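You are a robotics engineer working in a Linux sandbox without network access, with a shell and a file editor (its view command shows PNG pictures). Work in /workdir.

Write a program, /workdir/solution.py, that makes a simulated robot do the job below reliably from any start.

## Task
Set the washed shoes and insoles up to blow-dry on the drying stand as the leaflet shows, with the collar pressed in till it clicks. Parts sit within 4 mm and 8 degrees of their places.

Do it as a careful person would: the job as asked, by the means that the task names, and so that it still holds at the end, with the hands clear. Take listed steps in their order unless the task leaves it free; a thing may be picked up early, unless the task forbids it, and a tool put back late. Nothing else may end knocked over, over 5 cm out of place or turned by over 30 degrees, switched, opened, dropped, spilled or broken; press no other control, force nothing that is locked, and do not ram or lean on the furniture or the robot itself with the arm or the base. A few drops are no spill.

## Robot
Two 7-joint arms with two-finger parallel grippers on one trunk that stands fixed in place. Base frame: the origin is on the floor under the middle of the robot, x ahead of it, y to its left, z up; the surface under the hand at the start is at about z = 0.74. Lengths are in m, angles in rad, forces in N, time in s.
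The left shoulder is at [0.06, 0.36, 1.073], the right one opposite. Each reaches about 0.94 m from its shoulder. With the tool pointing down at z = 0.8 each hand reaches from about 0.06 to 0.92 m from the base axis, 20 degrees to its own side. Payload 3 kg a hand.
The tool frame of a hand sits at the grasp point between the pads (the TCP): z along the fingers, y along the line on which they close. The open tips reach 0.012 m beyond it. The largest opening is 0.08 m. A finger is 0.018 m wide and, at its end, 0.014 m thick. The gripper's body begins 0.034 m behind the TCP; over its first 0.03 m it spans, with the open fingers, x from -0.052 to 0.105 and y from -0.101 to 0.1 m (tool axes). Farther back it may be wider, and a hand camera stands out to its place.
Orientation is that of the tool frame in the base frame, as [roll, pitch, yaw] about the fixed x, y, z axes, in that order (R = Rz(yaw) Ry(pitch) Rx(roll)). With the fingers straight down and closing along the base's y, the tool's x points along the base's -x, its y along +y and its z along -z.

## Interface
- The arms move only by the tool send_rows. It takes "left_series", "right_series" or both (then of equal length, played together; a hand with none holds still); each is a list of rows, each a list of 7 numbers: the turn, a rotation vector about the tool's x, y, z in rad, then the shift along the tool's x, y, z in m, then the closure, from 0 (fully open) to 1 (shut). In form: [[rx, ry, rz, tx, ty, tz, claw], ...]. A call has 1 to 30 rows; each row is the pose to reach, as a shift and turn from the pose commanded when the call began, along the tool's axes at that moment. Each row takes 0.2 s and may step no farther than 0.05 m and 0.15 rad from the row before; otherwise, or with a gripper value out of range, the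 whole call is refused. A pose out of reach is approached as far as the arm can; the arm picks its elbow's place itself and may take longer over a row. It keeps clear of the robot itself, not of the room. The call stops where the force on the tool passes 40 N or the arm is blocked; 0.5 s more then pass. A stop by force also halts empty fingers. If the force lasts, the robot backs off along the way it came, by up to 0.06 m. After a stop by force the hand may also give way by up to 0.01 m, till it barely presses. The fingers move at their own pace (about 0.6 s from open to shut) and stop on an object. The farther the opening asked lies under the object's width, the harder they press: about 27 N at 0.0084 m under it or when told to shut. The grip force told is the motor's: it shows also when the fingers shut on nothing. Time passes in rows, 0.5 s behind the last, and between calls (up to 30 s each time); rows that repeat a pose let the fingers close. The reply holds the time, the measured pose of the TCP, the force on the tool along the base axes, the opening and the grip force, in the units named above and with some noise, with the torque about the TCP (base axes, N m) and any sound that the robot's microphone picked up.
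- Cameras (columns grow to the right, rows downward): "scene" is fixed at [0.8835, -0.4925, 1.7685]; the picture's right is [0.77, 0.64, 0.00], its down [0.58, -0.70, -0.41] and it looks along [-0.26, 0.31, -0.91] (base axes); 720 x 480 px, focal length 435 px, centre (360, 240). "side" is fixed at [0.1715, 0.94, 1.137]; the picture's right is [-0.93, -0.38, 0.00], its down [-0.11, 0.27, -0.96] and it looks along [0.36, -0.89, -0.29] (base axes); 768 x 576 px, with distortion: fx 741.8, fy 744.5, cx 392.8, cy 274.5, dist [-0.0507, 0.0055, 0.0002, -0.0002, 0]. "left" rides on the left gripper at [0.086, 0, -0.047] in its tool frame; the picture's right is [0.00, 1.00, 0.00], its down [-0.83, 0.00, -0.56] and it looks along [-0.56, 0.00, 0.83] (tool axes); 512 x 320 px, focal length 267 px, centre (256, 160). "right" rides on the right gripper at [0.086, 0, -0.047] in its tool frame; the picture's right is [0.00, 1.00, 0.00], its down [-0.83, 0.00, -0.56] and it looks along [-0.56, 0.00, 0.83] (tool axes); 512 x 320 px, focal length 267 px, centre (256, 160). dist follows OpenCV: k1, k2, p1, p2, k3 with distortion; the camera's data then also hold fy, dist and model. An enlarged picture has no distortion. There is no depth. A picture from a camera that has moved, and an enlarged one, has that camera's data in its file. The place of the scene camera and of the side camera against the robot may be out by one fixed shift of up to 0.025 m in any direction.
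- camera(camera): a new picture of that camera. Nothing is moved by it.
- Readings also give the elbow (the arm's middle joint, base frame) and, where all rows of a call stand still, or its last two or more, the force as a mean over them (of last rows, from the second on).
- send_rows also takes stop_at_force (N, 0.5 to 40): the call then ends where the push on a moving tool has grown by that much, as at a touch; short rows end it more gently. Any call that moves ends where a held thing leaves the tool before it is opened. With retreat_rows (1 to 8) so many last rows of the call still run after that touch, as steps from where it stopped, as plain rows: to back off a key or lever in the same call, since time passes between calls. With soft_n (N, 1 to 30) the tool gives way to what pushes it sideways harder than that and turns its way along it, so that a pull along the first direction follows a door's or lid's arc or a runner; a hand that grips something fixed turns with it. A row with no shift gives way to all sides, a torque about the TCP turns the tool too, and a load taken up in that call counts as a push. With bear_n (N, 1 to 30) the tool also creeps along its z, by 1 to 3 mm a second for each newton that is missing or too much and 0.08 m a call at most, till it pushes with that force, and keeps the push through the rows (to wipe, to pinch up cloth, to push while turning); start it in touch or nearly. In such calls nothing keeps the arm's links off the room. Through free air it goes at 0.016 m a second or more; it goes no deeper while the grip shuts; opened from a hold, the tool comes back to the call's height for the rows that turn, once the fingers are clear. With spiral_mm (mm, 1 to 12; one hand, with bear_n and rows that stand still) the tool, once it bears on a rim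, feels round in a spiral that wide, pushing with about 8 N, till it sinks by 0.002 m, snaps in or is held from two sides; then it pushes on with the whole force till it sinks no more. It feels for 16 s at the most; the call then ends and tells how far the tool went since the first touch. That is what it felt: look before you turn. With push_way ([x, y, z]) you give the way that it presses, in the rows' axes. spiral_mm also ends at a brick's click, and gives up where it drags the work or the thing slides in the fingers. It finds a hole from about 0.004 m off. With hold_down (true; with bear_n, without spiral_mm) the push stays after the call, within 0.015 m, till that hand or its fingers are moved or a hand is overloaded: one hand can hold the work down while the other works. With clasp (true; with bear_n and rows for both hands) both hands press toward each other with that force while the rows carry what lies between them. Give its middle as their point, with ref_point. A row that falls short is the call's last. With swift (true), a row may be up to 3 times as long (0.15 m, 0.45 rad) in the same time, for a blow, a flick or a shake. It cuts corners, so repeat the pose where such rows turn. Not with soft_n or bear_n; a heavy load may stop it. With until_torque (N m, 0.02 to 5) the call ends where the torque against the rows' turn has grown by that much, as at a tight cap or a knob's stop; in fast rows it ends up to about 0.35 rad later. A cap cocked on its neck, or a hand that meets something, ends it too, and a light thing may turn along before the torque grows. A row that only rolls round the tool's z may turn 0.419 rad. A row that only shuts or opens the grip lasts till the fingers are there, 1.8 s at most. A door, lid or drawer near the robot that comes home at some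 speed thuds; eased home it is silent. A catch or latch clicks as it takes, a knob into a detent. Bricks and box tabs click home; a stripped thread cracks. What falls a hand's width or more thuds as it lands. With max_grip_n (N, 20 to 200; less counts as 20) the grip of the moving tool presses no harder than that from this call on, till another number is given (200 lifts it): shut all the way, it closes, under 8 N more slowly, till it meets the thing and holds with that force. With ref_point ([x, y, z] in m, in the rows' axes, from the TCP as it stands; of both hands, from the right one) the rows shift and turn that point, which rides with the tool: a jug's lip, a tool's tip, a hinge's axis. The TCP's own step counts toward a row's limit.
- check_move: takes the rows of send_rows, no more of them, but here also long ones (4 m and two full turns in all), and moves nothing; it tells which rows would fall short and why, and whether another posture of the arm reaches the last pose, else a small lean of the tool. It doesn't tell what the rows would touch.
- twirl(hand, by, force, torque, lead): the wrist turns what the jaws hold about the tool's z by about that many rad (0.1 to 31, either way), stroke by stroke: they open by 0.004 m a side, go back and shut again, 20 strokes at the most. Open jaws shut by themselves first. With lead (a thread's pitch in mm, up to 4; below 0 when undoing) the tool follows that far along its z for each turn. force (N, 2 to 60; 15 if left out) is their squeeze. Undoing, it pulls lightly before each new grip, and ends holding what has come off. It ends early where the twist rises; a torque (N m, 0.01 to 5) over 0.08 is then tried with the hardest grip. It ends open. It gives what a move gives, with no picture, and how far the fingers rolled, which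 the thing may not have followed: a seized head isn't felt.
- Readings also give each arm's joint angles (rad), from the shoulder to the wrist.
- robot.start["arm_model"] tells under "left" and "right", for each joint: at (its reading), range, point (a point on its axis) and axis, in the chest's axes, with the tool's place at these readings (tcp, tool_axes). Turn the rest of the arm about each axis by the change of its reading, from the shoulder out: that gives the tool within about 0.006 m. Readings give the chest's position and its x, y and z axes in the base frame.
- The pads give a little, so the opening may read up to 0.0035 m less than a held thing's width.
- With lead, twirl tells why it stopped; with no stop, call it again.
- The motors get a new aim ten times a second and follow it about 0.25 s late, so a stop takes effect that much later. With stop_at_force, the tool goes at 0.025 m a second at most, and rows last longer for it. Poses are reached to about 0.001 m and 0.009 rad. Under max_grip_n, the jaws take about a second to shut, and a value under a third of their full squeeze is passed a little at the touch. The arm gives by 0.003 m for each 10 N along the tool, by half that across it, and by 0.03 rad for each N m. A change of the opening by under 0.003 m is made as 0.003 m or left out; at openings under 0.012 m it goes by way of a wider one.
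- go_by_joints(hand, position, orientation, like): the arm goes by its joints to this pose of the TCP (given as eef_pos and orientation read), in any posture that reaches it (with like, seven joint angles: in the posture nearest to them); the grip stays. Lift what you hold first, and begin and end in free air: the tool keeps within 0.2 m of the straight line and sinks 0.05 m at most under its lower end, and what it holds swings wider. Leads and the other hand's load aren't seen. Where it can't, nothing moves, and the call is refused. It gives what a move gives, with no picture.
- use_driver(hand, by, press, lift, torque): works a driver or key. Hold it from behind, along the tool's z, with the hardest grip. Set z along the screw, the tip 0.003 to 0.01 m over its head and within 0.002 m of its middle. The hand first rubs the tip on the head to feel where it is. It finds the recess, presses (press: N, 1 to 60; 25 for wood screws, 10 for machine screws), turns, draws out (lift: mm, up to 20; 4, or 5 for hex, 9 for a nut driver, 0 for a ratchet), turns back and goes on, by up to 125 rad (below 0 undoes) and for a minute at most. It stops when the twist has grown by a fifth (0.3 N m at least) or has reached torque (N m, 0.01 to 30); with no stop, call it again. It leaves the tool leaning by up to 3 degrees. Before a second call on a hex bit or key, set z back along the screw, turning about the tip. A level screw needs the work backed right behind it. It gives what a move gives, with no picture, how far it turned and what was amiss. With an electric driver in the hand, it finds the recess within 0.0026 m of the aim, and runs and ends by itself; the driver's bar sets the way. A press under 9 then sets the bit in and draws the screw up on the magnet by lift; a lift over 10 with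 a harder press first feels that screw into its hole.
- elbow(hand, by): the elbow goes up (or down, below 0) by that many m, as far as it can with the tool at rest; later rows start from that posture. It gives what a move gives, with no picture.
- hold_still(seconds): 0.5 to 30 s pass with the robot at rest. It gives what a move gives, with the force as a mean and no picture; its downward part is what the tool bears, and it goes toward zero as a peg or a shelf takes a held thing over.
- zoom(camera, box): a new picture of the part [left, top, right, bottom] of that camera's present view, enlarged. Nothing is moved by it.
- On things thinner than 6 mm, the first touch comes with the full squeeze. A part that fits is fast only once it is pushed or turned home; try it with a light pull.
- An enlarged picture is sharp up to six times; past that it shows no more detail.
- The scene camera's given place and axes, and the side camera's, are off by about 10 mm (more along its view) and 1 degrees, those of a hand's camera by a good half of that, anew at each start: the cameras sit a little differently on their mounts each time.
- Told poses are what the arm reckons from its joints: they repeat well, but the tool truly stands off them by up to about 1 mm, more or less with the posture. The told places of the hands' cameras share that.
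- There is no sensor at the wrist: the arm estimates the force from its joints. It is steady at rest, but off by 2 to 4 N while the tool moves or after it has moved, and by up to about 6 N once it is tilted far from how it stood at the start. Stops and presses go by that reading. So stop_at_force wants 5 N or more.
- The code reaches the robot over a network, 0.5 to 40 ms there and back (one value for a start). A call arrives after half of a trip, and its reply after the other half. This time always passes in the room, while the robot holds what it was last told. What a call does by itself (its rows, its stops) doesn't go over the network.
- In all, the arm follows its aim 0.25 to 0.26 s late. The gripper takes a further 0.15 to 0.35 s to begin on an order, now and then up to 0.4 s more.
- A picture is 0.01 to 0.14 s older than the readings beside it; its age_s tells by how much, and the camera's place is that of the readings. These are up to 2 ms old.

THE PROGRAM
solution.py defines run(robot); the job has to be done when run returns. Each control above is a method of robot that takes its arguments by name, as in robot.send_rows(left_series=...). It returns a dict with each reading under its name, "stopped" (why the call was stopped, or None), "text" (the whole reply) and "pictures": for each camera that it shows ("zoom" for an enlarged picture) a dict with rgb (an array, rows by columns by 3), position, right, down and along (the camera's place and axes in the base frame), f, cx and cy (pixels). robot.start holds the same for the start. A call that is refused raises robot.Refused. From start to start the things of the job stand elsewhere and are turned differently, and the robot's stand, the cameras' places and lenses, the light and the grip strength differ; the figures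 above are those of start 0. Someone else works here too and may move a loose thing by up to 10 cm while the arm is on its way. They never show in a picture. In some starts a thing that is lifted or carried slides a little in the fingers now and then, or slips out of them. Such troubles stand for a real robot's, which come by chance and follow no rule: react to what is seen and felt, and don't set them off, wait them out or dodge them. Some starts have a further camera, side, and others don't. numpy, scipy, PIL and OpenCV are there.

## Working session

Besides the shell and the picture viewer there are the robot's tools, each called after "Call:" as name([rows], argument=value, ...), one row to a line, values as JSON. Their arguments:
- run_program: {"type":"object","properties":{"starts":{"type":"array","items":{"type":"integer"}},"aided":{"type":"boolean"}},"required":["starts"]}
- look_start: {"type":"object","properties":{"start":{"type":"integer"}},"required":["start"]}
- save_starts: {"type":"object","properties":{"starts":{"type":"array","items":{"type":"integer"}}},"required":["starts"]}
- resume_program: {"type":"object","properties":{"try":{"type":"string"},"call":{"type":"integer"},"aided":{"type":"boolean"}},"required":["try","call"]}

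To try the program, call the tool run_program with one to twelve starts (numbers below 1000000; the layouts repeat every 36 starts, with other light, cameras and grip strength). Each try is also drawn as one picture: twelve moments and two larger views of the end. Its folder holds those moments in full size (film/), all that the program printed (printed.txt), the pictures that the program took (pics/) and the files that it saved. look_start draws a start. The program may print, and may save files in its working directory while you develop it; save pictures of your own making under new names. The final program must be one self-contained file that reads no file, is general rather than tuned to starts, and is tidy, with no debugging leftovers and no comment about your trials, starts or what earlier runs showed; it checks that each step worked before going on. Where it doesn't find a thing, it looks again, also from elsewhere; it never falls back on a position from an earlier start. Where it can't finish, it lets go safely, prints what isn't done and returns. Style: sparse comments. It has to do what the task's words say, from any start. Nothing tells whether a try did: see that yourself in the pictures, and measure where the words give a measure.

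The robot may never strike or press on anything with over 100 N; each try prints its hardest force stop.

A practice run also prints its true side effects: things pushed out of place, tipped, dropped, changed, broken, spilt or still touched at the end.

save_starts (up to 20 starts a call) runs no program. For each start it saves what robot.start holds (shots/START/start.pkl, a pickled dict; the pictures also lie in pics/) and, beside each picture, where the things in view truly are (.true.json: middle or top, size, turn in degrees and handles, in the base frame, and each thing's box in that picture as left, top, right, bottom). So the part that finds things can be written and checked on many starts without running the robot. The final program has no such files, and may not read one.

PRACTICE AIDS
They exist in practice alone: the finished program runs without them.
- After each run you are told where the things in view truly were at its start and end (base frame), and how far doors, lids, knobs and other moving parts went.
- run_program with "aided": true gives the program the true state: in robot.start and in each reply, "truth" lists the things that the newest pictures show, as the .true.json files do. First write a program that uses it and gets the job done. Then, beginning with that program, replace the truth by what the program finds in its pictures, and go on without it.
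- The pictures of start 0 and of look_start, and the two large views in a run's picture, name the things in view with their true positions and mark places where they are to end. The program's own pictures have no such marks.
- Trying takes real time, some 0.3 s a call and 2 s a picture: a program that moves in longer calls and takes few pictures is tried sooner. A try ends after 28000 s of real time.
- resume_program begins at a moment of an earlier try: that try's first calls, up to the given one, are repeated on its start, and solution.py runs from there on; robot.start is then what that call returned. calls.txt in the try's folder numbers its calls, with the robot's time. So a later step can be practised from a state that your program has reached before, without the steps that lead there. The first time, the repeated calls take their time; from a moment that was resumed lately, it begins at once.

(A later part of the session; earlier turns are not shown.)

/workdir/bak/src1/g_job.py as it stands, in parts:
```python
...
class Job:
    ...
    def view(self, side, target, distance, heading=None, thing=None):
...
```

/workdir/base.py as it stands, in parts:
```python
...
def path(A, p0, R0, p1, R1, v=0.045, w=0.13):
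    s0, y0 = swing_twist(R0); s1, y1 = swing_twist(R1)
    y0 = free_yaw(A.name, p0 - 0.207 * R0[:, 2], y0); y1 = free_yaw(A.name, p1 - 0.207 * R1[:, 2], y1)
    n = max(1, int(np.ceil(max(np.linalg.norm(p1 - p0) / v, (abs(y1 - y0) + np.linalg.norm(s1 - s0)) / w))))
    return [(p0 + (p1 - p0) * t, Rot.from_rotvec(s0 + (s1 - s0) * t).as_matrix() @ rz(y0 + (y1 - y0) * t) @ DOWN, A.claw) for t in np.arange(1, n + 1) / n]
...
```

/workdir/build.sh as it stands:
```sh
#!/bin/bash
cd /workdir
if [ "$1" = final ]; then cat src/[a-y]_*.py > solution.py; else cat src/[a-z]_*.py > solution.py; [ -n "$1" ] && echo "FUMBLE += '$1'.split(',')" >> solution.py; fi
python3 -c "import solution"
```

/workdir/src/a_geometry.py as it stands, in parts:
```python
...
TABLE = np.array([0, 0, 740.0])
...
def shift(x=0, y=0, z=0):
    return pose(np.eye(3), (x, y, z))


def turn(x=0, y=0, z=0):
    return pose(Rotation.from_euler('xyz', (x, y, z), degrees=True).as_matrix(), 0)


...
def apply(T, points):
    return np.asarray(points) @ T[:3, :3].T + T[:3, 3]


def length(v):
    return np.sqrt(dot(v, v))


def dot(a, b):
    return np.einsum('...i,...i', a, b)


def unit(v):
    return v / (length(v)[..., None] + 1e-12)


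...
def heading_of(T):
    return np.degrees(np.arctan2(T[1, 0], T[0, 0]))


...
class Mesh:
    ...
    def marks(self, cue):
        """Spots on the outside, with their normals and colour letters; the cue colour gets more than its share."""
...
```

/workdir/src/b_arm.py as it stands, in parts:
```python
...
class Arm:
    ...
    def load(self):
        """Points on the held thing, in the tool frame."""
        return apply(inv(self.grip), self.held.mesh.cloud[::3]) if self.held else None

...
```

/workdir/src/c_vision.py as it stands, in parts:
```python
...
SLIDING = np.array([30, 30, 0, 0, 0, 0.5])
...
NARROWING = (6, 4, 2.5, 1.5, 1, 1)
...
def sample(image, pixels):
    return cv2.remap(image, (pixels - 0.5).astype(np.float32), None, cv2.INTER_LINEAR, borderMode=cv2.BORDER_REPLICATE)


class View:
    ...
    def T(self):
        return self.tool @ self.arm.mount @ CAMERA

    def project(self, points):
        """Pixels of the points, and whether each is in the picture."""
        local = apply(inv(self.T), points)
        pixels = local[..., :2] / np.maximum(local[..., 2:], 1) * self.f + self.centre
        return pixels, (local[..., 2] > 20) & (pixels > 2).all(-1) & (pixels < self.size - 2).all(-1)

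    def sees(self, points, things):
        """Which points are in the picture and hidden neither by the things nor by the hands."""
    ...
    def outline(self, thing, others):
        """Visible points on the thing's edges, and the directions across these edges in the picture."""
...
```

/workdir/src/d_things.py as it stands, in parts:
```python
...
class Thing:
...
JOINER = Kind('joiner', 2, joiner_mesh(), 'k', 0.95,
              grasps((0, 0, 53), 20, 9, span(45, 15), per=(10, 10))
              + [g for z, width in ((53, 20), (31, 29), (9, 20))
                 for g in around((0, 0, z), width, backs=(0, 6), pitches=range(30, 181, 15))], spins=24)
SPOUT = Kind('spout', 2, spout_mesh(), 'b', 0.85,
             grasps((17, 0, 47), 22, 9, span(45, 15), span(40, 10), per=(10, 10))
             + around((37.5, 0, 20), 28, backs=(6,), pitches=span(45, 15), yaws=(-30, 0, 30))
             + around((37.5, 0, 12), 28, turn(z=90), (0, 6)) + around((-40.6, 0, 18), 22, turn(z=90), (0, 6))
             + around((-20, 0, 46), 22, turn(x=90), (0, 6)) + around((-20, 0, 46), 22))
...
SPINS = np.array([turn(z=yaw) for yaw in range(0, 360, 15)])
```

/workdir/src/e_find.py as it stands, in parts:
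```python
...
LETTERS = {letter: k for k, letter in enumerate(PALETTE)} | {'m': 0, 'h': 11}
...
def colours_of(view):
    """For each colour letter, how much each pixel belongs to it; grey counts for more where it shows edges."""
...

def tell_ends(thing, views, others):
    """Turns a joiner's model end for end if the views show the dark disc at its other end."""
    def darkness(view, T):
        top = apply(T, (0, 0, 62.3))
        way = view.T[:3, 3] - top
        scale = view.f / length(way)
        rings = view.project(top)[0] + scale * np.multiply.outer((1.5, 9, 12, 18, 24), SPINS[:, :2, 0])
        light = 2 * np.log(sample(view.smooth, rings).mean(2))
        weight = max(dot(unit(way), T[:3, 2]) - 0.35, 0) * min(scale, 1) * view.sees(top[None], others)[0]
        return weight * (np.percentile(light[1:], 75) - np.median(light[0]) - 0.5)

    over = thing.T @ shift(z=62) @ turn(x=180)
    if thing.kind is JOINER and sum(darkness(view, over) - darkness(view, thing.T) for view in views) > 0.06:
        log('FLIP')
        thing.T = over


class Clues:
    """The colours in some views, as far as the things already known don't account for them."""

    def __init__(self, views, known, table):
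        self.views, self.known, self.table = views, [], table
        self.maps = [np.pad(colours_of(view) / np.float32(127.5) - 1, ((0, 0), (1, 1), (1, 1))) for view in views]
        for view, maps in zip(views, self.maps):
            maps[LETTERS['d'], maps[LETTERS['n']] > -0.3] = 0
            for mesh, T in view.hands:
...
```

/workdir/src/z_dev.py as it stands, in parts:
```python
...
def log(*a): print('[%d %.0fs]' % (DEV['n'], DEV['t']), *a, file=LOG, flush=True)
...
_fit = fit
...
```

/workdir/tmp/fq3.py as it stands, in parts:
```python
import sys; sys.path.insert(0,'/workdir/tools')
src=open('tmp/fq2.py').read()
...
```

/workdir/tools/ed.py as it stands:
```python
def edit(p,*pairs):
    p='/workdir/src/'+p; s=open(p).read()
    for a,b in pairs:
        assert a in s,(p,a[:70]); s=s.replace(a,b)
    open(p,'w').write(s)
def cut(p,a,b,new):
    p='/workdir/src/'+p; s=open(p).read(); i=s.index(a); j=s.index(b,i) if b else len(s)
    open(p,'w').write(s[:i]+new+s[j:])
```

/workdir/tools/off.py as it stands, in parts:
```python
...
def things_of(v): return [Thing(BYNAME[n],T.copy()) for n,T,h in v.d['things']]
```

```bash
cd /workdir; d=runs/042_start50; awk -F'[][ ]' '$2>=290' $d/log.txt | grep -vE "base shown|fit stand|regrip|unwind|  open|  fit " | cut -c1-170 | head -90; cat tools/off.py
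```

```text
[297 413s]   rows {'stop_at_force': 7} F [ 1.4 -0.7 -0.5] gap 0.0192 STOP stopped in row 9 (right hand): FORCE []
[297 413s] touch: left 0.0
[298 415s]   rows {'bear_n': 10} F [-0.6 -1.7 10.9] gap 0.0192 STOP  []
[298 415s] put: left -0.1
[302 419s] placed [  0.2   0.1   0.   -0.   -0.  135. ] [0.2 0. ] truth-est [ 0.6 -0.2  0. ] tilt 0/0
[302 419s] plan joiner 12.0 1 Stop
[302 419s] TAKE right joiner grasp [ 0.  0. 53.  0.  0.  0.] opening 38 tool [ 679.  -450.7   53.    -0.    -0.    29.4]
[314 433s]  grip joiner q 0.95 delta [-0.3 -0.   0.2 -0.2  0.2  0. ]
[314 433s] PUT [ 612.  -151.1   18.    -0.     0.    69.5] tool [ 612.  -151.1   71.4   -0.     0.    69.5] F [ 1.  -1.6 -1.4]
[330 450s]   rows {'stop_at_force': 7} F [-0.4 -0.2 -1. ] gap 0.0192 STOP stopped in row 8 (right hand): FORCE []
[330 450s] touch: left -0.2
[331 452s]   rows {'bear_n': 10} F [-2.7 -0.6  9.1] gap 0.0192 STOP  []
[331 452s] put: left -0.1
[335 456s] placed [ 0.4  0.   0.  -0.  -0.  90. ] [0.4 0. ] truth-est [-0.2  0.3 -0. ] tilt 0/0
[335 456s] plan spout 12.2 1 Stop
[335 456s] TAKE right spout grasp [17.  0. 47.  0.  0.  0.] opening 40 tool [ 403.6 -523.5   47.    -0.     0.     3.9]
[348 472s]  grip spout q 0.85 delta [-0.5 -0.2  0.9 -0.2 -1.1  0.1]
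[348 472s] PUT [607.4 -55.2  56.   -0.    0.  -20.4] tool [623.3 -61.1 103.   -0.    0.  -20.4] F [-1.   1.  -0.6]
[353 480s] ADOPT
[364 491s]   rows {'stop_at_force': 7} F [ 0.  -0.2 -0.2] gap 0.0206 STOP stopped in row 3 (right hand): FORCE []
[364 491s] touch: left 26.3
[366 493s]   rows {'bear_n': 9, 'soft_n': 5} F [-0.3  0.3  8.4] gap 0.0206 STOP  []
[366 493s] bear: left 25.7 off [-0.7  1.2 -0.  -0.2 -0.5 -0.2]
[367 510s]   SPIRAL ['the right tool went since the first touch: [0.0024, -0.0011, -0.0001]']
[367 510s]   rows {'bear_n': 9, 'spiral_mm': 3} F [0.2 2.6 6.1] gap 0.0206 STOP  []
[367 510s] spiral: left 25.6 off [-3.2  0.8 -0.1 -0.2 -0.3  1.2]
[368 511s] MISHAP the spout does not go down into its place
[368 511s] plan spout 19.0 1 InHand
[368 511s] PUT [607.3 -55.5  56.   -0.    0.  -20. ] tool [627.8 -62.8 101.3  -0.9   1.8 -19.6] F [ 0.5 -0.2 -3.5]
[375 519s] across spout 0.46 [-7.8  0.   4.5  0.   5.   0. ] truth-est [ 3.7 -0.3 -1.5] tilt 2/0
[382 527s] across spout 0.37 [-7.   0.  -2.  -0.  -4.8 -0. ] truth-est [ 3.8 -0.1 -1.9] tilt 1/0
[387 537s]   rows {'stop_at_force': 7} F [ 1.6 -1.4 -0.6] gap 0.0206 STOP stopped in row 3 (right hand): FORCE []
[387 537s] touch: left 25.7
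[389 537s] across spout 0.42 [-1.2  0.   0.  -0.  -2.5  0. ] truth-est [ 3.5 -0.1 -1.2] tilt 1/0
[390 543s]   rows {'bear_n': 9, 'soft_n': 5} F [ 1.3 -0.9  7.6] gap 0.0206 STOP  []
[390 543s] bear: left 25.2 off [-0.7  0.6 -0.  -0.3 -0.7 -0.1]
[391 560s]   SPIRAL ['the right tool went since the first touch: [0.0002, -0.003, 0.0]']
[391 560s]   rows {'bear_n': 9, 'spiral_mm': 3} F [0.5 1.  5.7] gap 0.0206 STOP  []
[391 560s] spiral: left 25.1 off [-1.7 -2.  -0.  -0.4 -0.6  1.1]
[392 561s] MISHAP the spout does not go down into its place
[392 561s] plan spout 26.0 1 InHand
[394 565s] PUT [607.1 -55.9  56.   -0.    0.  -20.1] tool [627.6 -63.2 101.3  -0.9   1.8 -19.7] F [ 0.8 -0.6 -1.9]
[400 570s] across spout 0.39 [-1.5  0.  -0.4 -0.  -2.6  0. ] truth-est [ 3.9 -0.1 -1.8] tilt 1/0
[407 579s] across spout 0.4 [-6.   0.  -6.1 -0.  -7.8 -0. ] truth-est [ 4.6 -0.7 -2.3] tilt 1/0
[412 588s]   rows {'stop_at_force': 7} F [-1.4 -2.3 -0.5] gap 0.0206 STOP stopped in row 4 (right hand): FORCE []
[412 588s] touch: left 25.6
[414 588s] across spout 0.4 [-1.3  0.  -0.7 -0.  -3.1  0. ] truth-est [ 4.5 -0.2 -1.1] tilt 1/0
[415 594s]   rows {'bear_n': 9, 'soft_n': 5} F [-1.6 -1.6  8.3] gap 0.0206 STOP  []
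[415 594s] bear: left 25.1 off [-0.2  0.6 -0.  -0.4 -0.8  0.1]
[416 611s]   SPIRAL ['the right tool went since the first touch: [-0.0002, -0.0032, 0.0002]']
[416 611s]   rows {'bear_n': 9, 'spiral_mm': 3} F [0.5 2.3 4.4] gap 0.0206 STOP  []
[416 611s] spiral: left 25.3 off [-1.  -2.5  0.  -0.5 -0.7  1.2]
[417 612s] MISHAP the spout does not go down into its place
[417 612s] plan spout 24.3 2 InHand
[419 616s] PUT [555.  135.1   0.    0.    0.   90. ] tool [554.8 156.8  45.3  -0.9   1.8  90.5] F [-0.1 -0.1 -1.7]
[424 624s] ADOPT
[427 629s] across spout 0.38 [10.2  0.  -7.2  0.  34.7 -0. ] truth-est [ 2.8 -1.4 -0.3] tilt 2/3
[433 636s] across spout 0.39 [-10.5   0.    0.3  -0.   21.6  -0. ] truth-est [ 2.6 -0.6 -0.8] tilt 4/0
[438 644s]   rows {'stop_at_force': 7} F [ 1.1  0.7 -0.6] gap 0.0206 STOP stopped in row 3 (right hand): FORCE []
[438 644s] touch: left 2.0
[438 644s] put: left 2.0
[442 648s] plan spout 12.2 1 Stop
[445 656s] TAKE left spout grasp [  17.    0.   47.    0.    0. -180.] opening 40 tool [557.6 158.9  47.    0.    0.  -90.9]
[457 670s]  grip spout q 0.43 delta [ 1.   0.1 -1.7  0.1 -8.5 -0.1]
[457 670s] PUT [607.  -55.9  56.   -0.    0.  -20. ] tool [622.2 -61.4 101.1   0.1   8.5 159.9] F [-1.6 -0.5  0.1]
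[469 689s] across spout 0.47 [-1.  -0.  -5.8 -0.  18.5  0. ] truth-est [ 0.4  0.3 -4.2] tilt 8/0
[475 697s] ADOPT
[476 697s] across spout 0.5 [-2.6  0.   3.2 -0.  14.4  0. ] truth-est [-1.4  1.4 -7.1] tilt 8/9
[481 706s]   rows {'stop_at_force': 7} F [-0.8 -1.2  0.3] gap 0.0206 STOP stopped in row 4 (left hand): FORCE []
[481 706s] touch: left 23.3
[482 706s] ADOPT
[483 706s] across spout 0.54 [-7.7  0.  -8.1 -0.  30.6 -0. ] truth-est [-2.7  1.2 -6.6] tilt 12/12
[484 712s]   rows {'bear_n': 9, 'soft_n': 5} F [-2.5 -1.   9.8] gap 0.0206 STOP  []
[484 712s] bear: left 22.1 off [  4.3  -0.3   2.3   3.5 -11.   -0.6]
[485 726s]   SPIRAL ['the left tool went since the first touch: [-0.0046, -0.0031, -0.0155]', 'stopped in row 8 (left hand): it sank and bears again, or is held from two 
[485 726s]   rows {'bear_n': 9, 'spiral_mm': 3} F [-3.1  1.  -0.5] gap 0.0195 STOP stopped in row 8 (left hand): it sank and bears again, or is held from two sides; the c
[485 726s] spiral: left 6.5 off [ 1.6  4.3  0.9  1.9 -2.9  2. ]
[486 728s] MISHAP the spout does not go down into its place
[486 728s] plan spout 15.4 1 InHand
[490 736s] PUT [607.5 -55.4  56.   -0.    0.  -20.2] tool [614.6 -58.  101.5   0.7  27.9 157.9] F [-2.4  0.5  0. ]
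[492 737s] TRUTH off air spout 9.7 [612. -51. 136.] 158.0 40
[492 737s] TRUTH off washed green shoe 13.6 [537. -29.  46.] -8.0 0
[493 737s] ADOPT
[498 747s] across spout 0.47 [-24.3   0.   20.2   0.   11.1  -0. ] truth-est [  2.3   5.2 -15.2] tilt 41/5
[503 755s] TRUTH off air spout 16.4 [611. -50. 105.] 156.0 44
[504 755s] ADOPT
[505 755s] across spout 0.53 [  7.9  -0.   -1.5   0.  -32.9  -0. ] truth-est [  3.9   3.  -20.7] tilt 44/14
[505 755s] MISHAP the spout has turned too far in the fingers
[505 755s] plan spout 24.4 2 InHand
[509 767s] PUT [ 555.  270.    0.    0.    0. -150.] tool [554.5 269.2  33.    9.5  45.8  22.3] F [-4.   0.9 -0.7]
import sys; sys.path.insert(0,'/workdir')
import pickle,warnings; warnings.filterwarnings('ignore')
import solution as S
from solution import *
S.log=lambda *a: print(*a)
BYNAME={k.name:k for k in NAMES.values()}
class FArm: pass
def load(run,sel=lambda d:True,mount='last'):
    D=pickle.load(open(f'/workdir/runs/{run}/views.pkl','rb')); arms={}
    for side in SIDES:
        a=arms[side]=FArm(); a.side=side; a.held=None
        ms=[d['mount'] for d in D if d['side']==side]; a.mount=ms[-1] if mount=='last' and ms else np.eye(4)
    for side in SIDES:
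        p=arms[side].partner=FArm(); p.T=shift(z=-5000); p.gap=80
    V=[]
    for i,d in enumerate(D):
        d['i']=i
        if not sel(d): continue
        a=arms[d['side']]; a.T=d['T']; a.gap=d['gap']
        v=View(a,dict(rgb=cv2.imdecode(np.frombuffer(d['png'],np.uint8),1),f=d['f'],cx=d['cx'],cy=d['cy'])); v.d=d; V.append(v)
    return arms,V
def things_of(v): return [Thing(BYNAME[n],T.copy()) for n,T,h in v.d['things']]
```

```bash
cd /workdir; d=runs/042_start50; awk -F'[][ ]' '$2>=509' $d/log.txt | grep -vE "base shown|fit stand|regrip|unwind|  open|  fit |rows|across|left " | cut -c1-150 | head -70; awk -F'[][ ]' '$2>=335 && $2<=348' $d/log.txt | grep "fit spout"
```

```text
[509 767s] PUT [ 555.  270.    0.    0.    0. -150.] tool [554.5 269.2  33.    9.5  45.8  22.3] F [-4.   0.9 -0.7]
[516 780s] TRUTH off air spout 18.6 [555. 265.  58.] 25.0 56
[516 780s] ADOPT
[522 792s] MISHAP the spout slipped out of the fingers
[533 815s] TRUTH off air spout 565.0 [658. 212.  13.] -176.0 92
[538 822s] find spout 1.3 [ 660.3  183.4   14.2   92.6   -1.8 -175.9]
[547 836s] find spout 1.53 [ 659.6  183.5   13.6   92.3   -1.7 -175.9]
[547 836s] plan spout 12.3 1 Stop
[551 847s] TAKE right spout grasp [  17.    0.   47.    0.    0. -180.] opening 40 tool [ 648.1 -369.1   47.    -0.    -0.   104.9]
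[565 865s]  grip spout q 0.88 delta [-0.6 -0.2  0.8  0.3  0.1 -0.4]
[565 865s] PUT [607.5 -55.2  56.   -0.    0.  -20.3] tool [623.4 -61.1 102.7   0.   -0.  159.7] F [ 1.1 -0.1 -0.8]
[587 890s] placed [-0.5 -0.4  0.   0.1 -0.   0.8] [0.7 0.8] truth-est [ 0.8 -0.3  0.1] tilt 4/4
[587 890s] plan spout 43.4 1 Handover
[587 890s] TAKE right spout grasp [  37.5    5.8   10.4 -180.   -75.    90. ] opening 46 tool [621.6 191.4  20.1   1.8 -12.7  93.7]
[599 906s]  grip spout q 0.96 delta [ 0.7 -0.   0.6 -0.3 -0.3 -0. ]
[618 939s] plan spout 13.1 1 InHand
[618 939s] PUT [ 576.9 -137.7   56.     0.     0.   -20.3] tool [ 592.9 -143.3  101.4   -1.     1.   159.9] F [-3.  -1.2 -1.3]
[639 965s] placed [-0.3 -0.5  0.   0.  -0.   0.1] [0.6 0.1] truth-est [-0.3  0.2  0.2] tilt 4/4
[639 965s] plan cartridge 24.2 1 Stop
[642 974s] TAKE right cartridge grasp [ 0.  0. 22.  0.  0.  0.] opening 21.8 tool [ 428.  -375.1   22.     0.     0.    48. ]
[656 991s]  grip cartridge q 0.96 delta [-0.4 -0.  -0.3  0.1 -0.5 -0. ]
[656 991s] PUT [ 687.5 -131.9   18.    -0.    -0.   159.7] tool [ 687.5 -131.9   40.1   -0.    -0.   159.7] F [-0.3  0.  -2. ]
[677 1015s] placed [ -0.4  -0.5  -0.   -0.   -0.  179.7] [0.6 0.3] truth-est [-0.3 -0.2 -0.2] tilt 0/0
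[677 1015s] plan collar 12.1 1 Stop
[677 1015s] TAKE right collar grasp [ 0.  0. 30.  0.  0.  0.] opening 74 tool [ 553.8 -403.    30.     0.    -0.    39.8]
[689 1031s]  grip collar q 0.84 delta [-0.3 -0.1 -0.   0.1  0.2 -0. ]
[689 1031s] PUT [ 687.1 -131.8   34.     0.    -0.    69.6] tool [ 687.1 -131.8   63.7    0.    -0.    69.6] F [ 1.1 -0.6  0. ]
[710 1054s] placed [ 0.   0.1  0.  -0.   0.  90. ] [0.1 0. ] truth-est [-0.3  0.3  0. ] tilt 0/0
[710 1054s] plan dryer 45.6 3 Stop
[710 1054s] TAKE right dryer grasp [  0.   0.  65.  80. -90.   0.] opening 69.5 tool [ 861.4 -415.9   25.9   -4.    -5.4   27.1]
[721 1071s] PUT [473.5 182.5  19.5 -84.9   6.1 -60. ] tool [529.9 214.3  25.   -3.9  -5.1  29.5] F [ 0.7 -1.7  0.6]
[743 1108s] plan dryer 29.0 2 Stop
[744 1112s] TAKE right dryer grasp [  0.   0.  65. 100.  90.   0.] opening 69.5 tool [ 529.6  214.4   25.8    4.     4.9 -150.8]
[757 1131s] PUT [ 687.3 -131.9   46.     0.     0.    24.7] tool [ 687.3 -131.9  111.    75.3   90.     0. ] F [ 0.2 -0.1 -1.3]
[786 1178s] placed [ 0.8 -0.  -0.2 -1.5 -1.2 45.1] [33.5 45.1] truth-est [-0.3 -0.4 -0. ] tilt 0/0
[786 1178s] plan dryer 12.3 1 Stop
[790 1187s] TAKE right dryer grasp [  0.   0. 112.   0.   0. 160.] opening 76.4 tool [ 687.4 -131.1  158.4    0.3    0.  -175.2]
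[805 1210s]  grip dryer q 0.86 delta [ 0.9 -0.  -0.4 -0.  -0.6 -0.3]
[805 1210s]  grip dryer q 0.87 delta [ 0.   0.  -0.1 -0.  -0.1 -0. ]
[805 1210s]  grip dryer q 0.61 delta [-0.5 -0.   0.3  0.3  0.6 -1.5]
[805 1210s]  grip dryer q 0.58 delta [-0.8  0.   0.9 -0.   0.3  0.6]
[805 1210s]  grip dryer q 0.56 delta [-0.6  0.   0.7 -0.1 -0.1 -0.1]
[805 1210s]  grip dryer q 0.63 delta [-0.7  0.   0.6  0.   0.3  0.3]
[805 1210s]  grip dryer q 0.53 delta [-0.4  0.   0.3 -0.1 -0.8 -0.2]
[805 1210s]  grip dryer q 0.60 delta [-1.   0.1  1.   0.1  0.5 -0.3]
[805 1210s]  grip dryer q 0.49 delta [-0.4  0.  -0.  -0.  -1.6 -0.3]
[805 1210s]  grip dryer q 0.57 delta [-1.5  0.   1.5 -0.   0.6  0.1]
[805 1210s] PUT [ 686.8 -131.4   46.     0.     0.   -20.3] tool [ 686.8 -131.4  157.7    0.    -0.   139.7] F [ 1.5 -2.3 -1. ]
[826 1235s] placed [-0.3 -0.9 -0.  -0.   0.   0.9] [0.4 0.9] truth-est [0.1 0.1 0.1] tilt 2/2
[849 1270s] plan shoe 25.0 1 Stop
[849 1270s] TAKE right shoe grasp [ 14.   0.  40.   0.  30. 180.] opening 58.5 tool [530.  -26.9  52.   -0.   30.  160.5]
[852 1280s] plan shoe 31.6 1 Stop
[852 1280s] TAKE right shoe grasp [ 14.   0.  40.   0.  30. 180.] opening 58.5 tool [525.5 -16.8  52.   -0.   30.  160.1]
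[854 1283s] plan shoe 25.3 1 Stop
[854 1283s] TAKE right shoe grasp [ 14.   0.  40.   0.  30. 180.] opening 58.5 tool [530.4 -25.7  52.   -0.   30.  160.5]
[856 1284s] plan shoe 31.3 1 Stop
[856 1284s] TAKE right shoe grasp [ 14.   0.  40.   0.  30. 180.] opening 58.5 tool [525.8 -17.2  52.   -0.   30.  160.2]
[865 1294s] MISHAP the hand met something on its way to the shoe
[876 1312s] find shoe 1.13 [538.9 -29.3  13.2   0.3  -0.5  -9.1]
[888 1334s] find shoe 1.33 [539.1 -29.4  13.2   0.3  -0.5  -8.9]
[888 1334s] plan shoe inf 0 []
[898 1363s] MISHAP there is no way to bring the shoe to its place
[909 1378s] find shoe 1.15 [536.8 -28.7  13.2   0.3  -0.5  -8.3]
[917 1392s] find shoe 1.31 [537.1 -28.5  13.2   0.3  -0.5  -8.4]
[917 1392s] plan shoe inf 0 []
[921 1404s] DRAG right [554.  -9.  80.] [-43.  12.   0.] [554.3  -8.8  98.    0.    0.   90. ]
[927 1421s] MISHAP there is no way to bring the shoe to its place
[930 1425s] TRUTH off washed green shoe 89.0 [533. -28.  46.] -8.0 0
[936 1434s] find shoe 1.32 [533.5 -27.6  13.2   0.3  -0.5  -8.5]
[948 1457s] find shoe 1.33 [533.9 -28.1  13.2   0.3  -0.5  -8.4]
[339 463s]  fit spout 1 q 0.85 [ 385.9 -524.3   -0.    -0.     0.     4. ] moved 0.8 0.1
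[341 464s]  fit spout 1 q 0.84 [ 385.9 -524.4   -0.    -0.     0.     4. ] moved 0.1 0.0
```

```bash
cd /workdir; cat > tmp/e1.py <<'EOF'
import sys; sys.path.insert(0,'/workdir/tools')
from ed import *
cut('e_find.py', 'def tell_ends(thing', 'class Clues:', '''def disc_shown(view, thing, others):
    """How much the view bears out the joiner's dark disc at the end where the model has it."""
    top = apply(thing.T, (0, 0, 62.3))
    way = view.T[:3, 3] - top
    scale = view.f / length(way)
    rings = view.project(top)[0] + scale * np.multiply.outer((1.5, 9, 12, 18, 24), SPINS[:, :2, 0])
    light = 2 * np.log(sample(view.smooth, rings).mean(2))
    weight = max(dot(unit(way), thing.T[:3, 2]) - 0.35, 0) * min(scale, 1) * view.sees(top[None], others)[0]
    return weight * (np.percentile(light[1:], 75) - np.median(light[0]) - 0.5)


def socket_shown(view, thing, others):
    """How much the view bears out the spout's white socket at the end where the model has it."""
    points = apply(thing.T, np.vstack([14 * SPINS[:, :3, 0] + (37.5, 0, z) for z in (8, 14, 20)]))
    blue = sample(colours_of(view)[LETTERS['b']], view.project(points)[0][None])[0] / 255
    return ((0.3 - blue) * view.sees(points, [thing, *others])).mean()


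def tell_ends(thing, views, others):
    """Turns the model of a joiner or a spout end for end if the views show it the other way round."""
    for kind, shown, reversal in ((JOINER, disc_shown, shift(z=62) @ turn(x=180)),
                                  (SPOUT, socket_shown, shift(-3.1) @ turn(z=180))):
        if thing.kind is kind:
            twin = Thing(kind, thing.T @ reversal)
            if sum(shown(view, twin, others) - shown(view, thing, others) for view in views) > 0.06:
                log('FLIP', kind.name)
                thing.T = twin.T


''')
EOF
cat tools/ed.py; python3 tmp/e1.py; ./build.sh; grep -n "class Clues" -B3 -A2 src/e_find.py
cat > tmp/se.py <<'EOF'
from tools.off import *
import sys
R=shift(-3.1)@turn(z=180)
res=[]
for run in sys.argv[1:]:
    arms,V0=load(run,lambda d:d['i']==0)
    arms,V=load(run,lambda d:any(n=='spout' for n,_,_ in d['things']) and d['white'] is not None)
    for v in V:
        v.arm.white=v.d['white']
        th=things_of(v)
        for t in th:
            if t.kind is not SPOUT: continue
            tr=[x for x in v.d['truth'] or [] if x['name']=='air spout' and length(np.array(x['centre'])*1000-TABLE-t.middle)<5]
            if not tr or t.T[2,2]<0.9: continue
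            if abs((tr[0]['yaw']-heading_of(t.T)+180)%360-180)>20: continue
            if v.project(apply(t.T,t.kind.marks[0]))[1].mean()<0.5: continue
            o=[x for x in th if x is not t]
            a,b=socket_shown(v,t,o),socket_shown(v,Thing(SPOUT,t.T@R),o)
            res.append((a-b,a,b,run,v.d['n'],length(v.T[:3,3]-t.middle)))
        v.colours=None
d=np.array([r[0] for r in res])
print(len(d),np.percentile(d,[0,1,5,10,25,50,75,100]).round(3), (d>0.06).mean())
for r in sorted(res)[:12]: print(r)
EOF
time ./py tmp/se.py 042_start36 042_start38 042_start41 042_start45 042_start50
```

```text
def edit(p,*pairs):
    p='/workdir/src/'+p; s=open(p).read()
    for a,b in pairs:
        assert a in s,(p,a[:70]); s=s.replace(a,b)
    open(p,'w').write(s)
def cut(p,a,b,new):
    p='/workdir/src/'+p; s=open(p).read(); i=s.index(a); j=s.index(b,i) if b else len(s)
    open(p,'w').write(s[:i]+new+s[j:])
97-                thing.T = twin.T
98-
99-
100:class Clues:
101-    """The colours in some views, as far as the things already known don't account for them."""
102-
617 [-0.11 -0.1  -0.    0.    0.04  0.13  0.14  0.28] 0.713128038897893
(np.float64(-0.10833333333333332), np.float64(0.004166666666666667), np.float64(0.11249999999999999), '042_start38', 359, np.float64(100.2642082188268))
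(np.float64(-0.10833333333333332), np.float64(0.004166666666666667), np.float64(0.11249999999999999), '042_start38', 360, np.float64(100.2642082188268))
(np.float64(-0.10833333333333332), np.float64(0.004166666666666667), np.float64(0.11249999999999999), '042_start38', 365, np.float64(100.2642082188268))
(np.float64(-0.10833333333333332), np.float64(0.004166666666666667), np.float64(0.11249999999999999), '042_start38', 366, np.float64(100.2642082188268))
(np.float64(-0.10479302832244008), np.float64(0.03333333333333333), np.float64(0.1381263616557734), '042_start50', 930, np.float64(317.12231456800174))
(np.float64(-0.10416666666666666), np.float64(0.004166666666666667), np.float64(0.10833333333333332), '042_start38', 355, np.float64(100.3774527436188))
(np.float64(-0.09705882352941181), np.float64(0.049999999999999996), np.float64(0.1470588235294118), '042_start50', 1190, np.float64(318.88406002613567))
(np.float64(-0.08480392156862744), np.float64(0.016666666666666666), np.float64(0.1014705882352941), '042_start41', 64, np.float64(297.4467713203361))
(np.float64(-0.07434640522875818), np.float64(0.03698257080610021), np.float64(0.11132897603485839), '042_start45', 60, np.float64(378.5257317957045))
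(np.float64(-0.07186819172113287), np.float64(0.015631808278867104), np.float64(0.08749999999999998), '042_start38', 348, np.float64(143.63118098325836))
(np.float64(-0.07173202614379084), np.float64(0.06696623093681917), np.float64(0.13869825708061), '042_start50', 1195, np.float64(307.71621100494326))
(np.float64(-0.062499999999999986), np.float64(0.024999999999999998), np.float64(0.08749999999999998), '042_start38', 346, np.float64(170.8160837187853))
real	0m13.108s
user	0m12.090s
sys	0m1.152s
```

```bash
cd /workdir; cat > tmp/se2.py <<'EOF'
from tools.off import *
import sys
R=shift(-3.1)@turn(z=180); out=[]
for a in sys.argv[1:]:
    run,n=a.split(':'); n=int(n)
    arms,V=load(run,lambda d:d['n']==n)
    v=V[0]; v.arm.white=v.d['white']; th=things_of(v)
    im=v.rgb[...,::-1].copy(); m=np.dstack([colours_of(v)[LETTERS['b']]]*3)
    for t in th:
        if t.kind is not SPOUT: continue
        o=[x for x in th if x is not t]
        for tt,c in((t,(0,255,0)),(Thing(SPOUT,t.T@R),(0,0,255))):
            p=apply(tt.T, np.vstack([14 * SPINS[:, :3, 0] + (37.5, 0, z) for z in (8, 14, 20)]))
            for u in v.project(p)[0][v.sees(p,[tt,*o])]:
                cv2.circle(im,tuple(int(x) for x in u),1,c,-1)
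    out.append(np.hstack([im,m]))
cv2.imwrite('tmp/m.jpg',np.vstack(out))
EOF
./py tmp/se2.py 042_start38:359 042_start50:930 042_start41:64 042_start45:60
```

```text
(no output)
```

View /workdir/tmp/m.jpg

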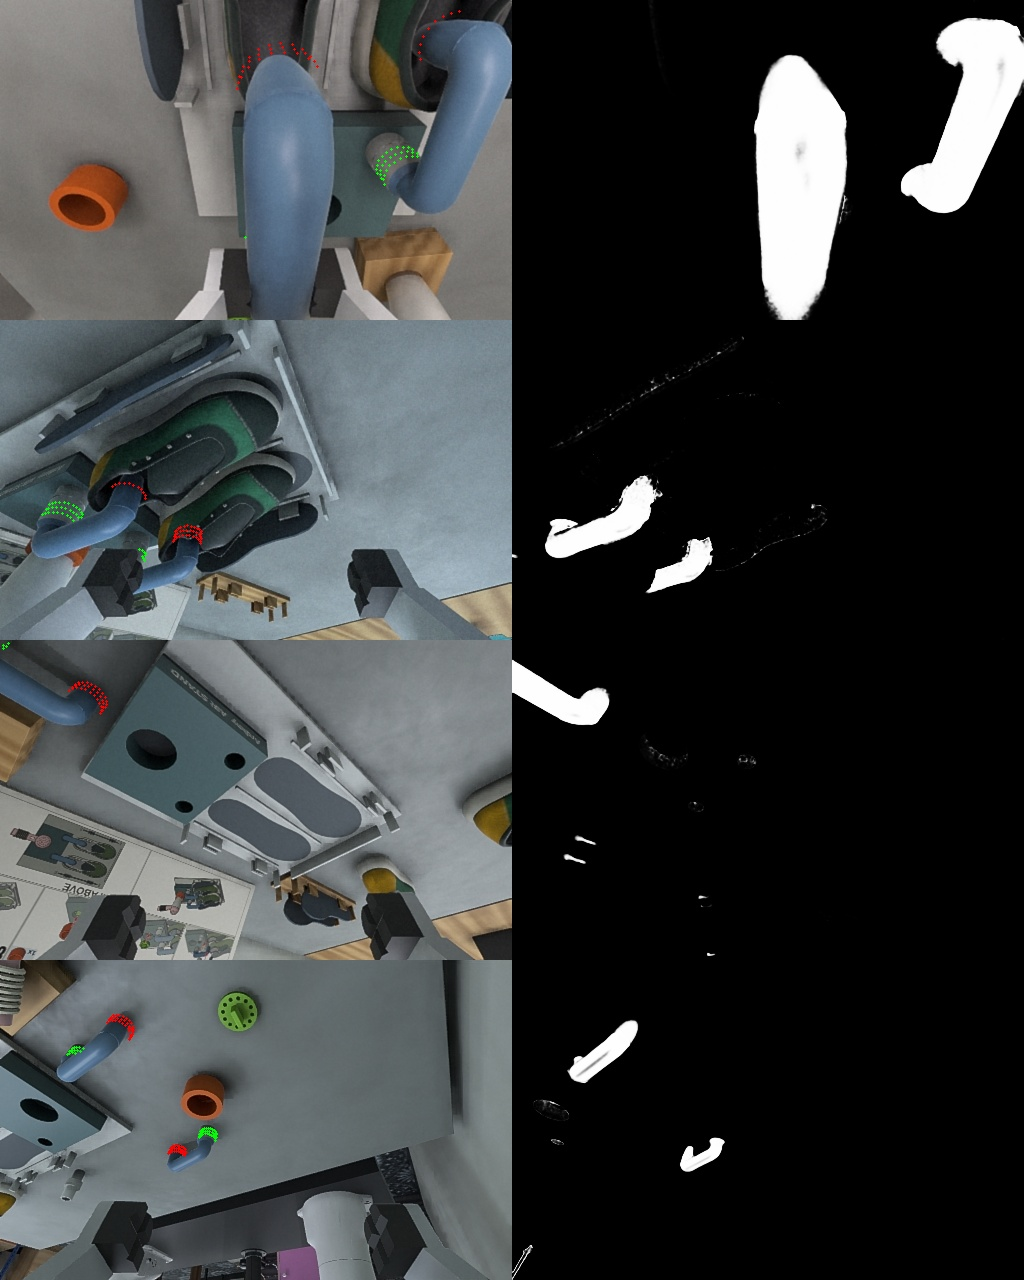

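```bash
cd /workdir; cat > tmp/e1.py <<'EOF'
import sys; sys.path.insert(0,'/workdir/tools')
from ed import *
cut('e_find.py', 'def socket_shown(', 'def tell_ends(', '''def tip_shown(view, thing, others):
    """How much the view bears out the spout's blue tip at the end where the model has it."""
    points = apply(thing.T, np.vstack([(8.4 + z / 7) * SPINS[:, :3, 0] + (-40.6, 0, z) for z in (8, 14, 20)]))
    blue = sample(colours_of(view)[LETTERS['b']], view.project(points)[0][None])[0] / 255
    return ((blue - 0.4) * view.sees(points, [thing, *others])).mean()


''')
edit('e_find.py', ('socket_shown', 'tip_shown'))
EOF
python3 tmp/e1.py; ./build.sh; sed -i 's/socket_shown/tip_shown/g; s/print(r)/print(np.round(r[:3],2),r[3:5],round(r[5]))/' tmp/se.py;  ./py tmp/se.py 042_start36 042_start37 042_start38 042_start39 042_start40 042_start41 042_start42 042_start44 042_start45 042_start47 042_start50 042_start55
```

```text
1285 [-0.16 -0.12 -0.06 -0.02  0.    0.09  0.17  0.35] 0.5797665369649806
[-0.16 -0.16  0.  ] ('042_start37', 56) 300
[-0.14 -0.17 -0.03] ('042_start50', 1190) 319
[-0.14 -0.14  0.  ] ('042_start44', 326) 106
[-0.14 -0.14  0.  ] ('042_start55', 326) 98
[-0.14  0.    0.14] ('042_start38', 271) 182
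[-0.13 -0.13  0.  ] ('042_start55', 292) 99
[-0.13 -0.13  0.  ] ('042_start39', 359) 93
[-0.13 -0.13  0.  ] ('042_start50', 930) 317
[-0.12 -0.12  0.  ] ('042_start55', 319) 141
[-0.12 -0.12  0.  ] ('042_start47', 363) 89
[-0.12 -0.12  0.  ] ('042_start47', 399) 89
[-0.12 -0.12  0.  ] ('042_start44', 319) 150
```

```bash
cd /workdir; sed -i 's/14 \* SPINS\[:, :3, 0\] + (37.5, 0, z)/(8.4+z\/7) * SPINS[:, :3, 0] + (-40.6, 0, z)/' tmp/se2.py; ./py tmp/se2.py 042_start37:56 042_start50:1190 042_start44:326 042_start38:271
```

```text
(no output)
```

View /workdir/tmp/m.jpg

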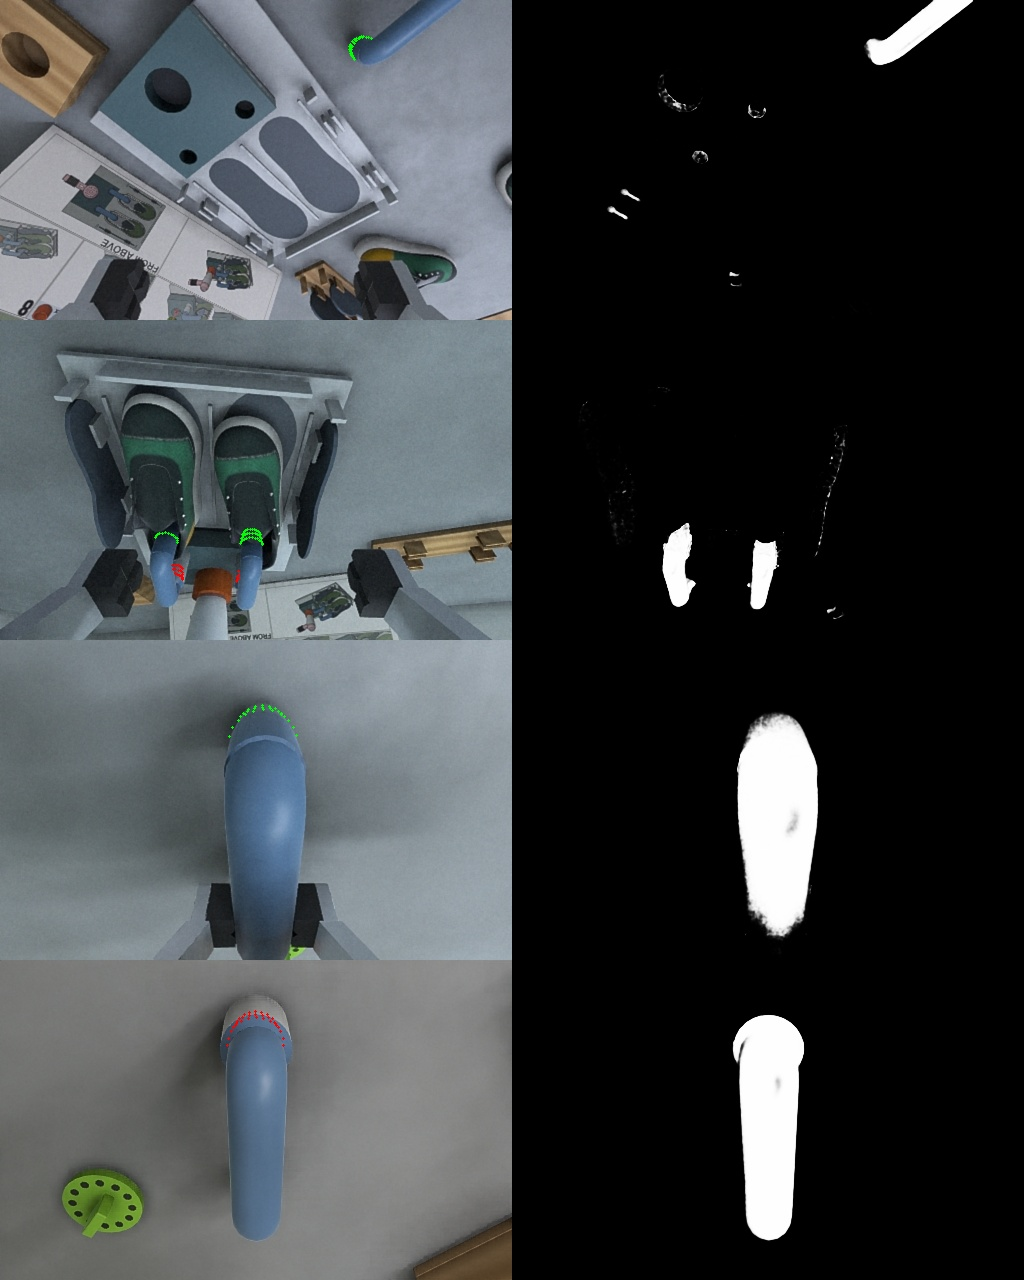

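```bash
cd /workdir; cat > tmp/se3.py <<'EOF'
from tools.off import *
import sys
S.log=lambda *a:None
R=shift(-3.1)@turn(z=180)
res=[]
for run in sys.argv[1:]:
    arms,V=load(run,lambda d:any(n=='spout' for n,_,_ in d['things']) and d['white'] is not None)
    for v in V:
        th=things_of(v)
        for t,dd in zip(th,v.d['things']):
            if t.kind is not SPOUT or dd[2]: continue
            tr=[x for x in v.d['truth'] or [] if x['name']=='air spout' and length(np.array(x['centre'])*1000-TABLE-t.middle)<5]
            if not tr or t.T[2,2]<0.9: continue
            if abs((tr[0]['yaw']-heading_of(t.T)+180)%360-180)>20: continue
            if v.project(apply(t.T,t.kind.marks[0]))[1].mean()<0.6 or length(v.T[:3,3]-t.middle)>400: continue
            o=[x for x in th if x is not t]; out=[]
            for T in (t.T,t.T@R):
                u=Thing(SPOUT,T); q=S._fit(u,[v],o,NARROWING,SLIDING); out.append((q,len(v.outline(u,o)[0])))
            res.append((out[0][0]-out[1][0],*out[0],*out[1],length(v.T[:3,3]-t.middle),t.T[2,3],v.f,run,v.d['n']))
A=np.array([r[:8] for r in res])
for name,m in (('table near',(A[:,6]<5)&(A[:,5]<220)),('table far',(A[:,6]<5)&(A[:,5]>=220)),('seated near',(A[:,6]>5)&(A[:,5]<220)),('seated far',(A[:,6]>5)&(A[:,5]>=220))):
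    print(name,m.sum(),np.percentile(A[m,0],[0,2,5,10,25,50,75,100]).round(2))
for r in sorted(res)[:12]: print(np.round(r[:8],2),r[8:])
EOF
time ./py tmp/se3.py 042_start36 042_start37 042_start38 042_start39 042_start40 042_start41 042_start42 042_start44 042_start45 042_start47 042_start50 042_start55
```

```text
table near 61 [-0.11 -0.02 -0.    0.02  0.07  0.15  0.25  0.41]
table far 46 [-0.07 -0.01  0.    0.11  0.2   0.26  0.32  0.81]
seated near 279 [-0.09 -0.06 -0.04 -0.    0.06  0.1   0.14  0.48]
seated far 515 [-0.14 -0.07 -0.05 -0.01  0.01  0.09  0.15  0.33]
[ -0.14   0.78 115.     0.92  67.   261.26  53.36 266.7 ] ('042_start39', 504)
[ -0.11   0.84 229.     0.95 209.   154.82   0.   350.1 ] ('042_start42', 376)
[ -0.11   0.69  73.     0.8   83.   254.14  53.36 266.7 ] ('042_start42', 700)
[ -0.11   0.87 102.     0.98  66.   244.02  53.36 266.7 ] ('042_start50', 831)
[ -0.11   0.8  125.     0.91  82.   243.55  52.84 266.7 ] ('042_start44', 572)
[ -0.09   0.84 125.     0.93  84.   244.25  53.89 266.7 ] ('042_start41', 592)
[ -0.09   0.73 133.     0.82  89.   229.78  53.24 266.7 ] ('042_start39', 541)
[ -0.09   0.83 259.     0.92 166.   178.75  53.36 412.4 ] ('042_start50', 639)
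[ -0.09   0.87 179.     0.96 105.   237.02  53.36 349.  ] ('042_start45', 550)
[ -0.08   0.83 102.     0.91  66.   310.19  52.46 266.7 ] ('042_start47', 545)
[ -0.08   0.82 137.     0.89  90.   239.83  53.36 266.7 ] ('042_start42', 766)
[ -0.08   0.86 175.     0.94 104.   349.33  53.36 588.5 ] ('042_start42', 702)
real	0m34.305s
user	0m33.661s
sys	0m0.784s
```

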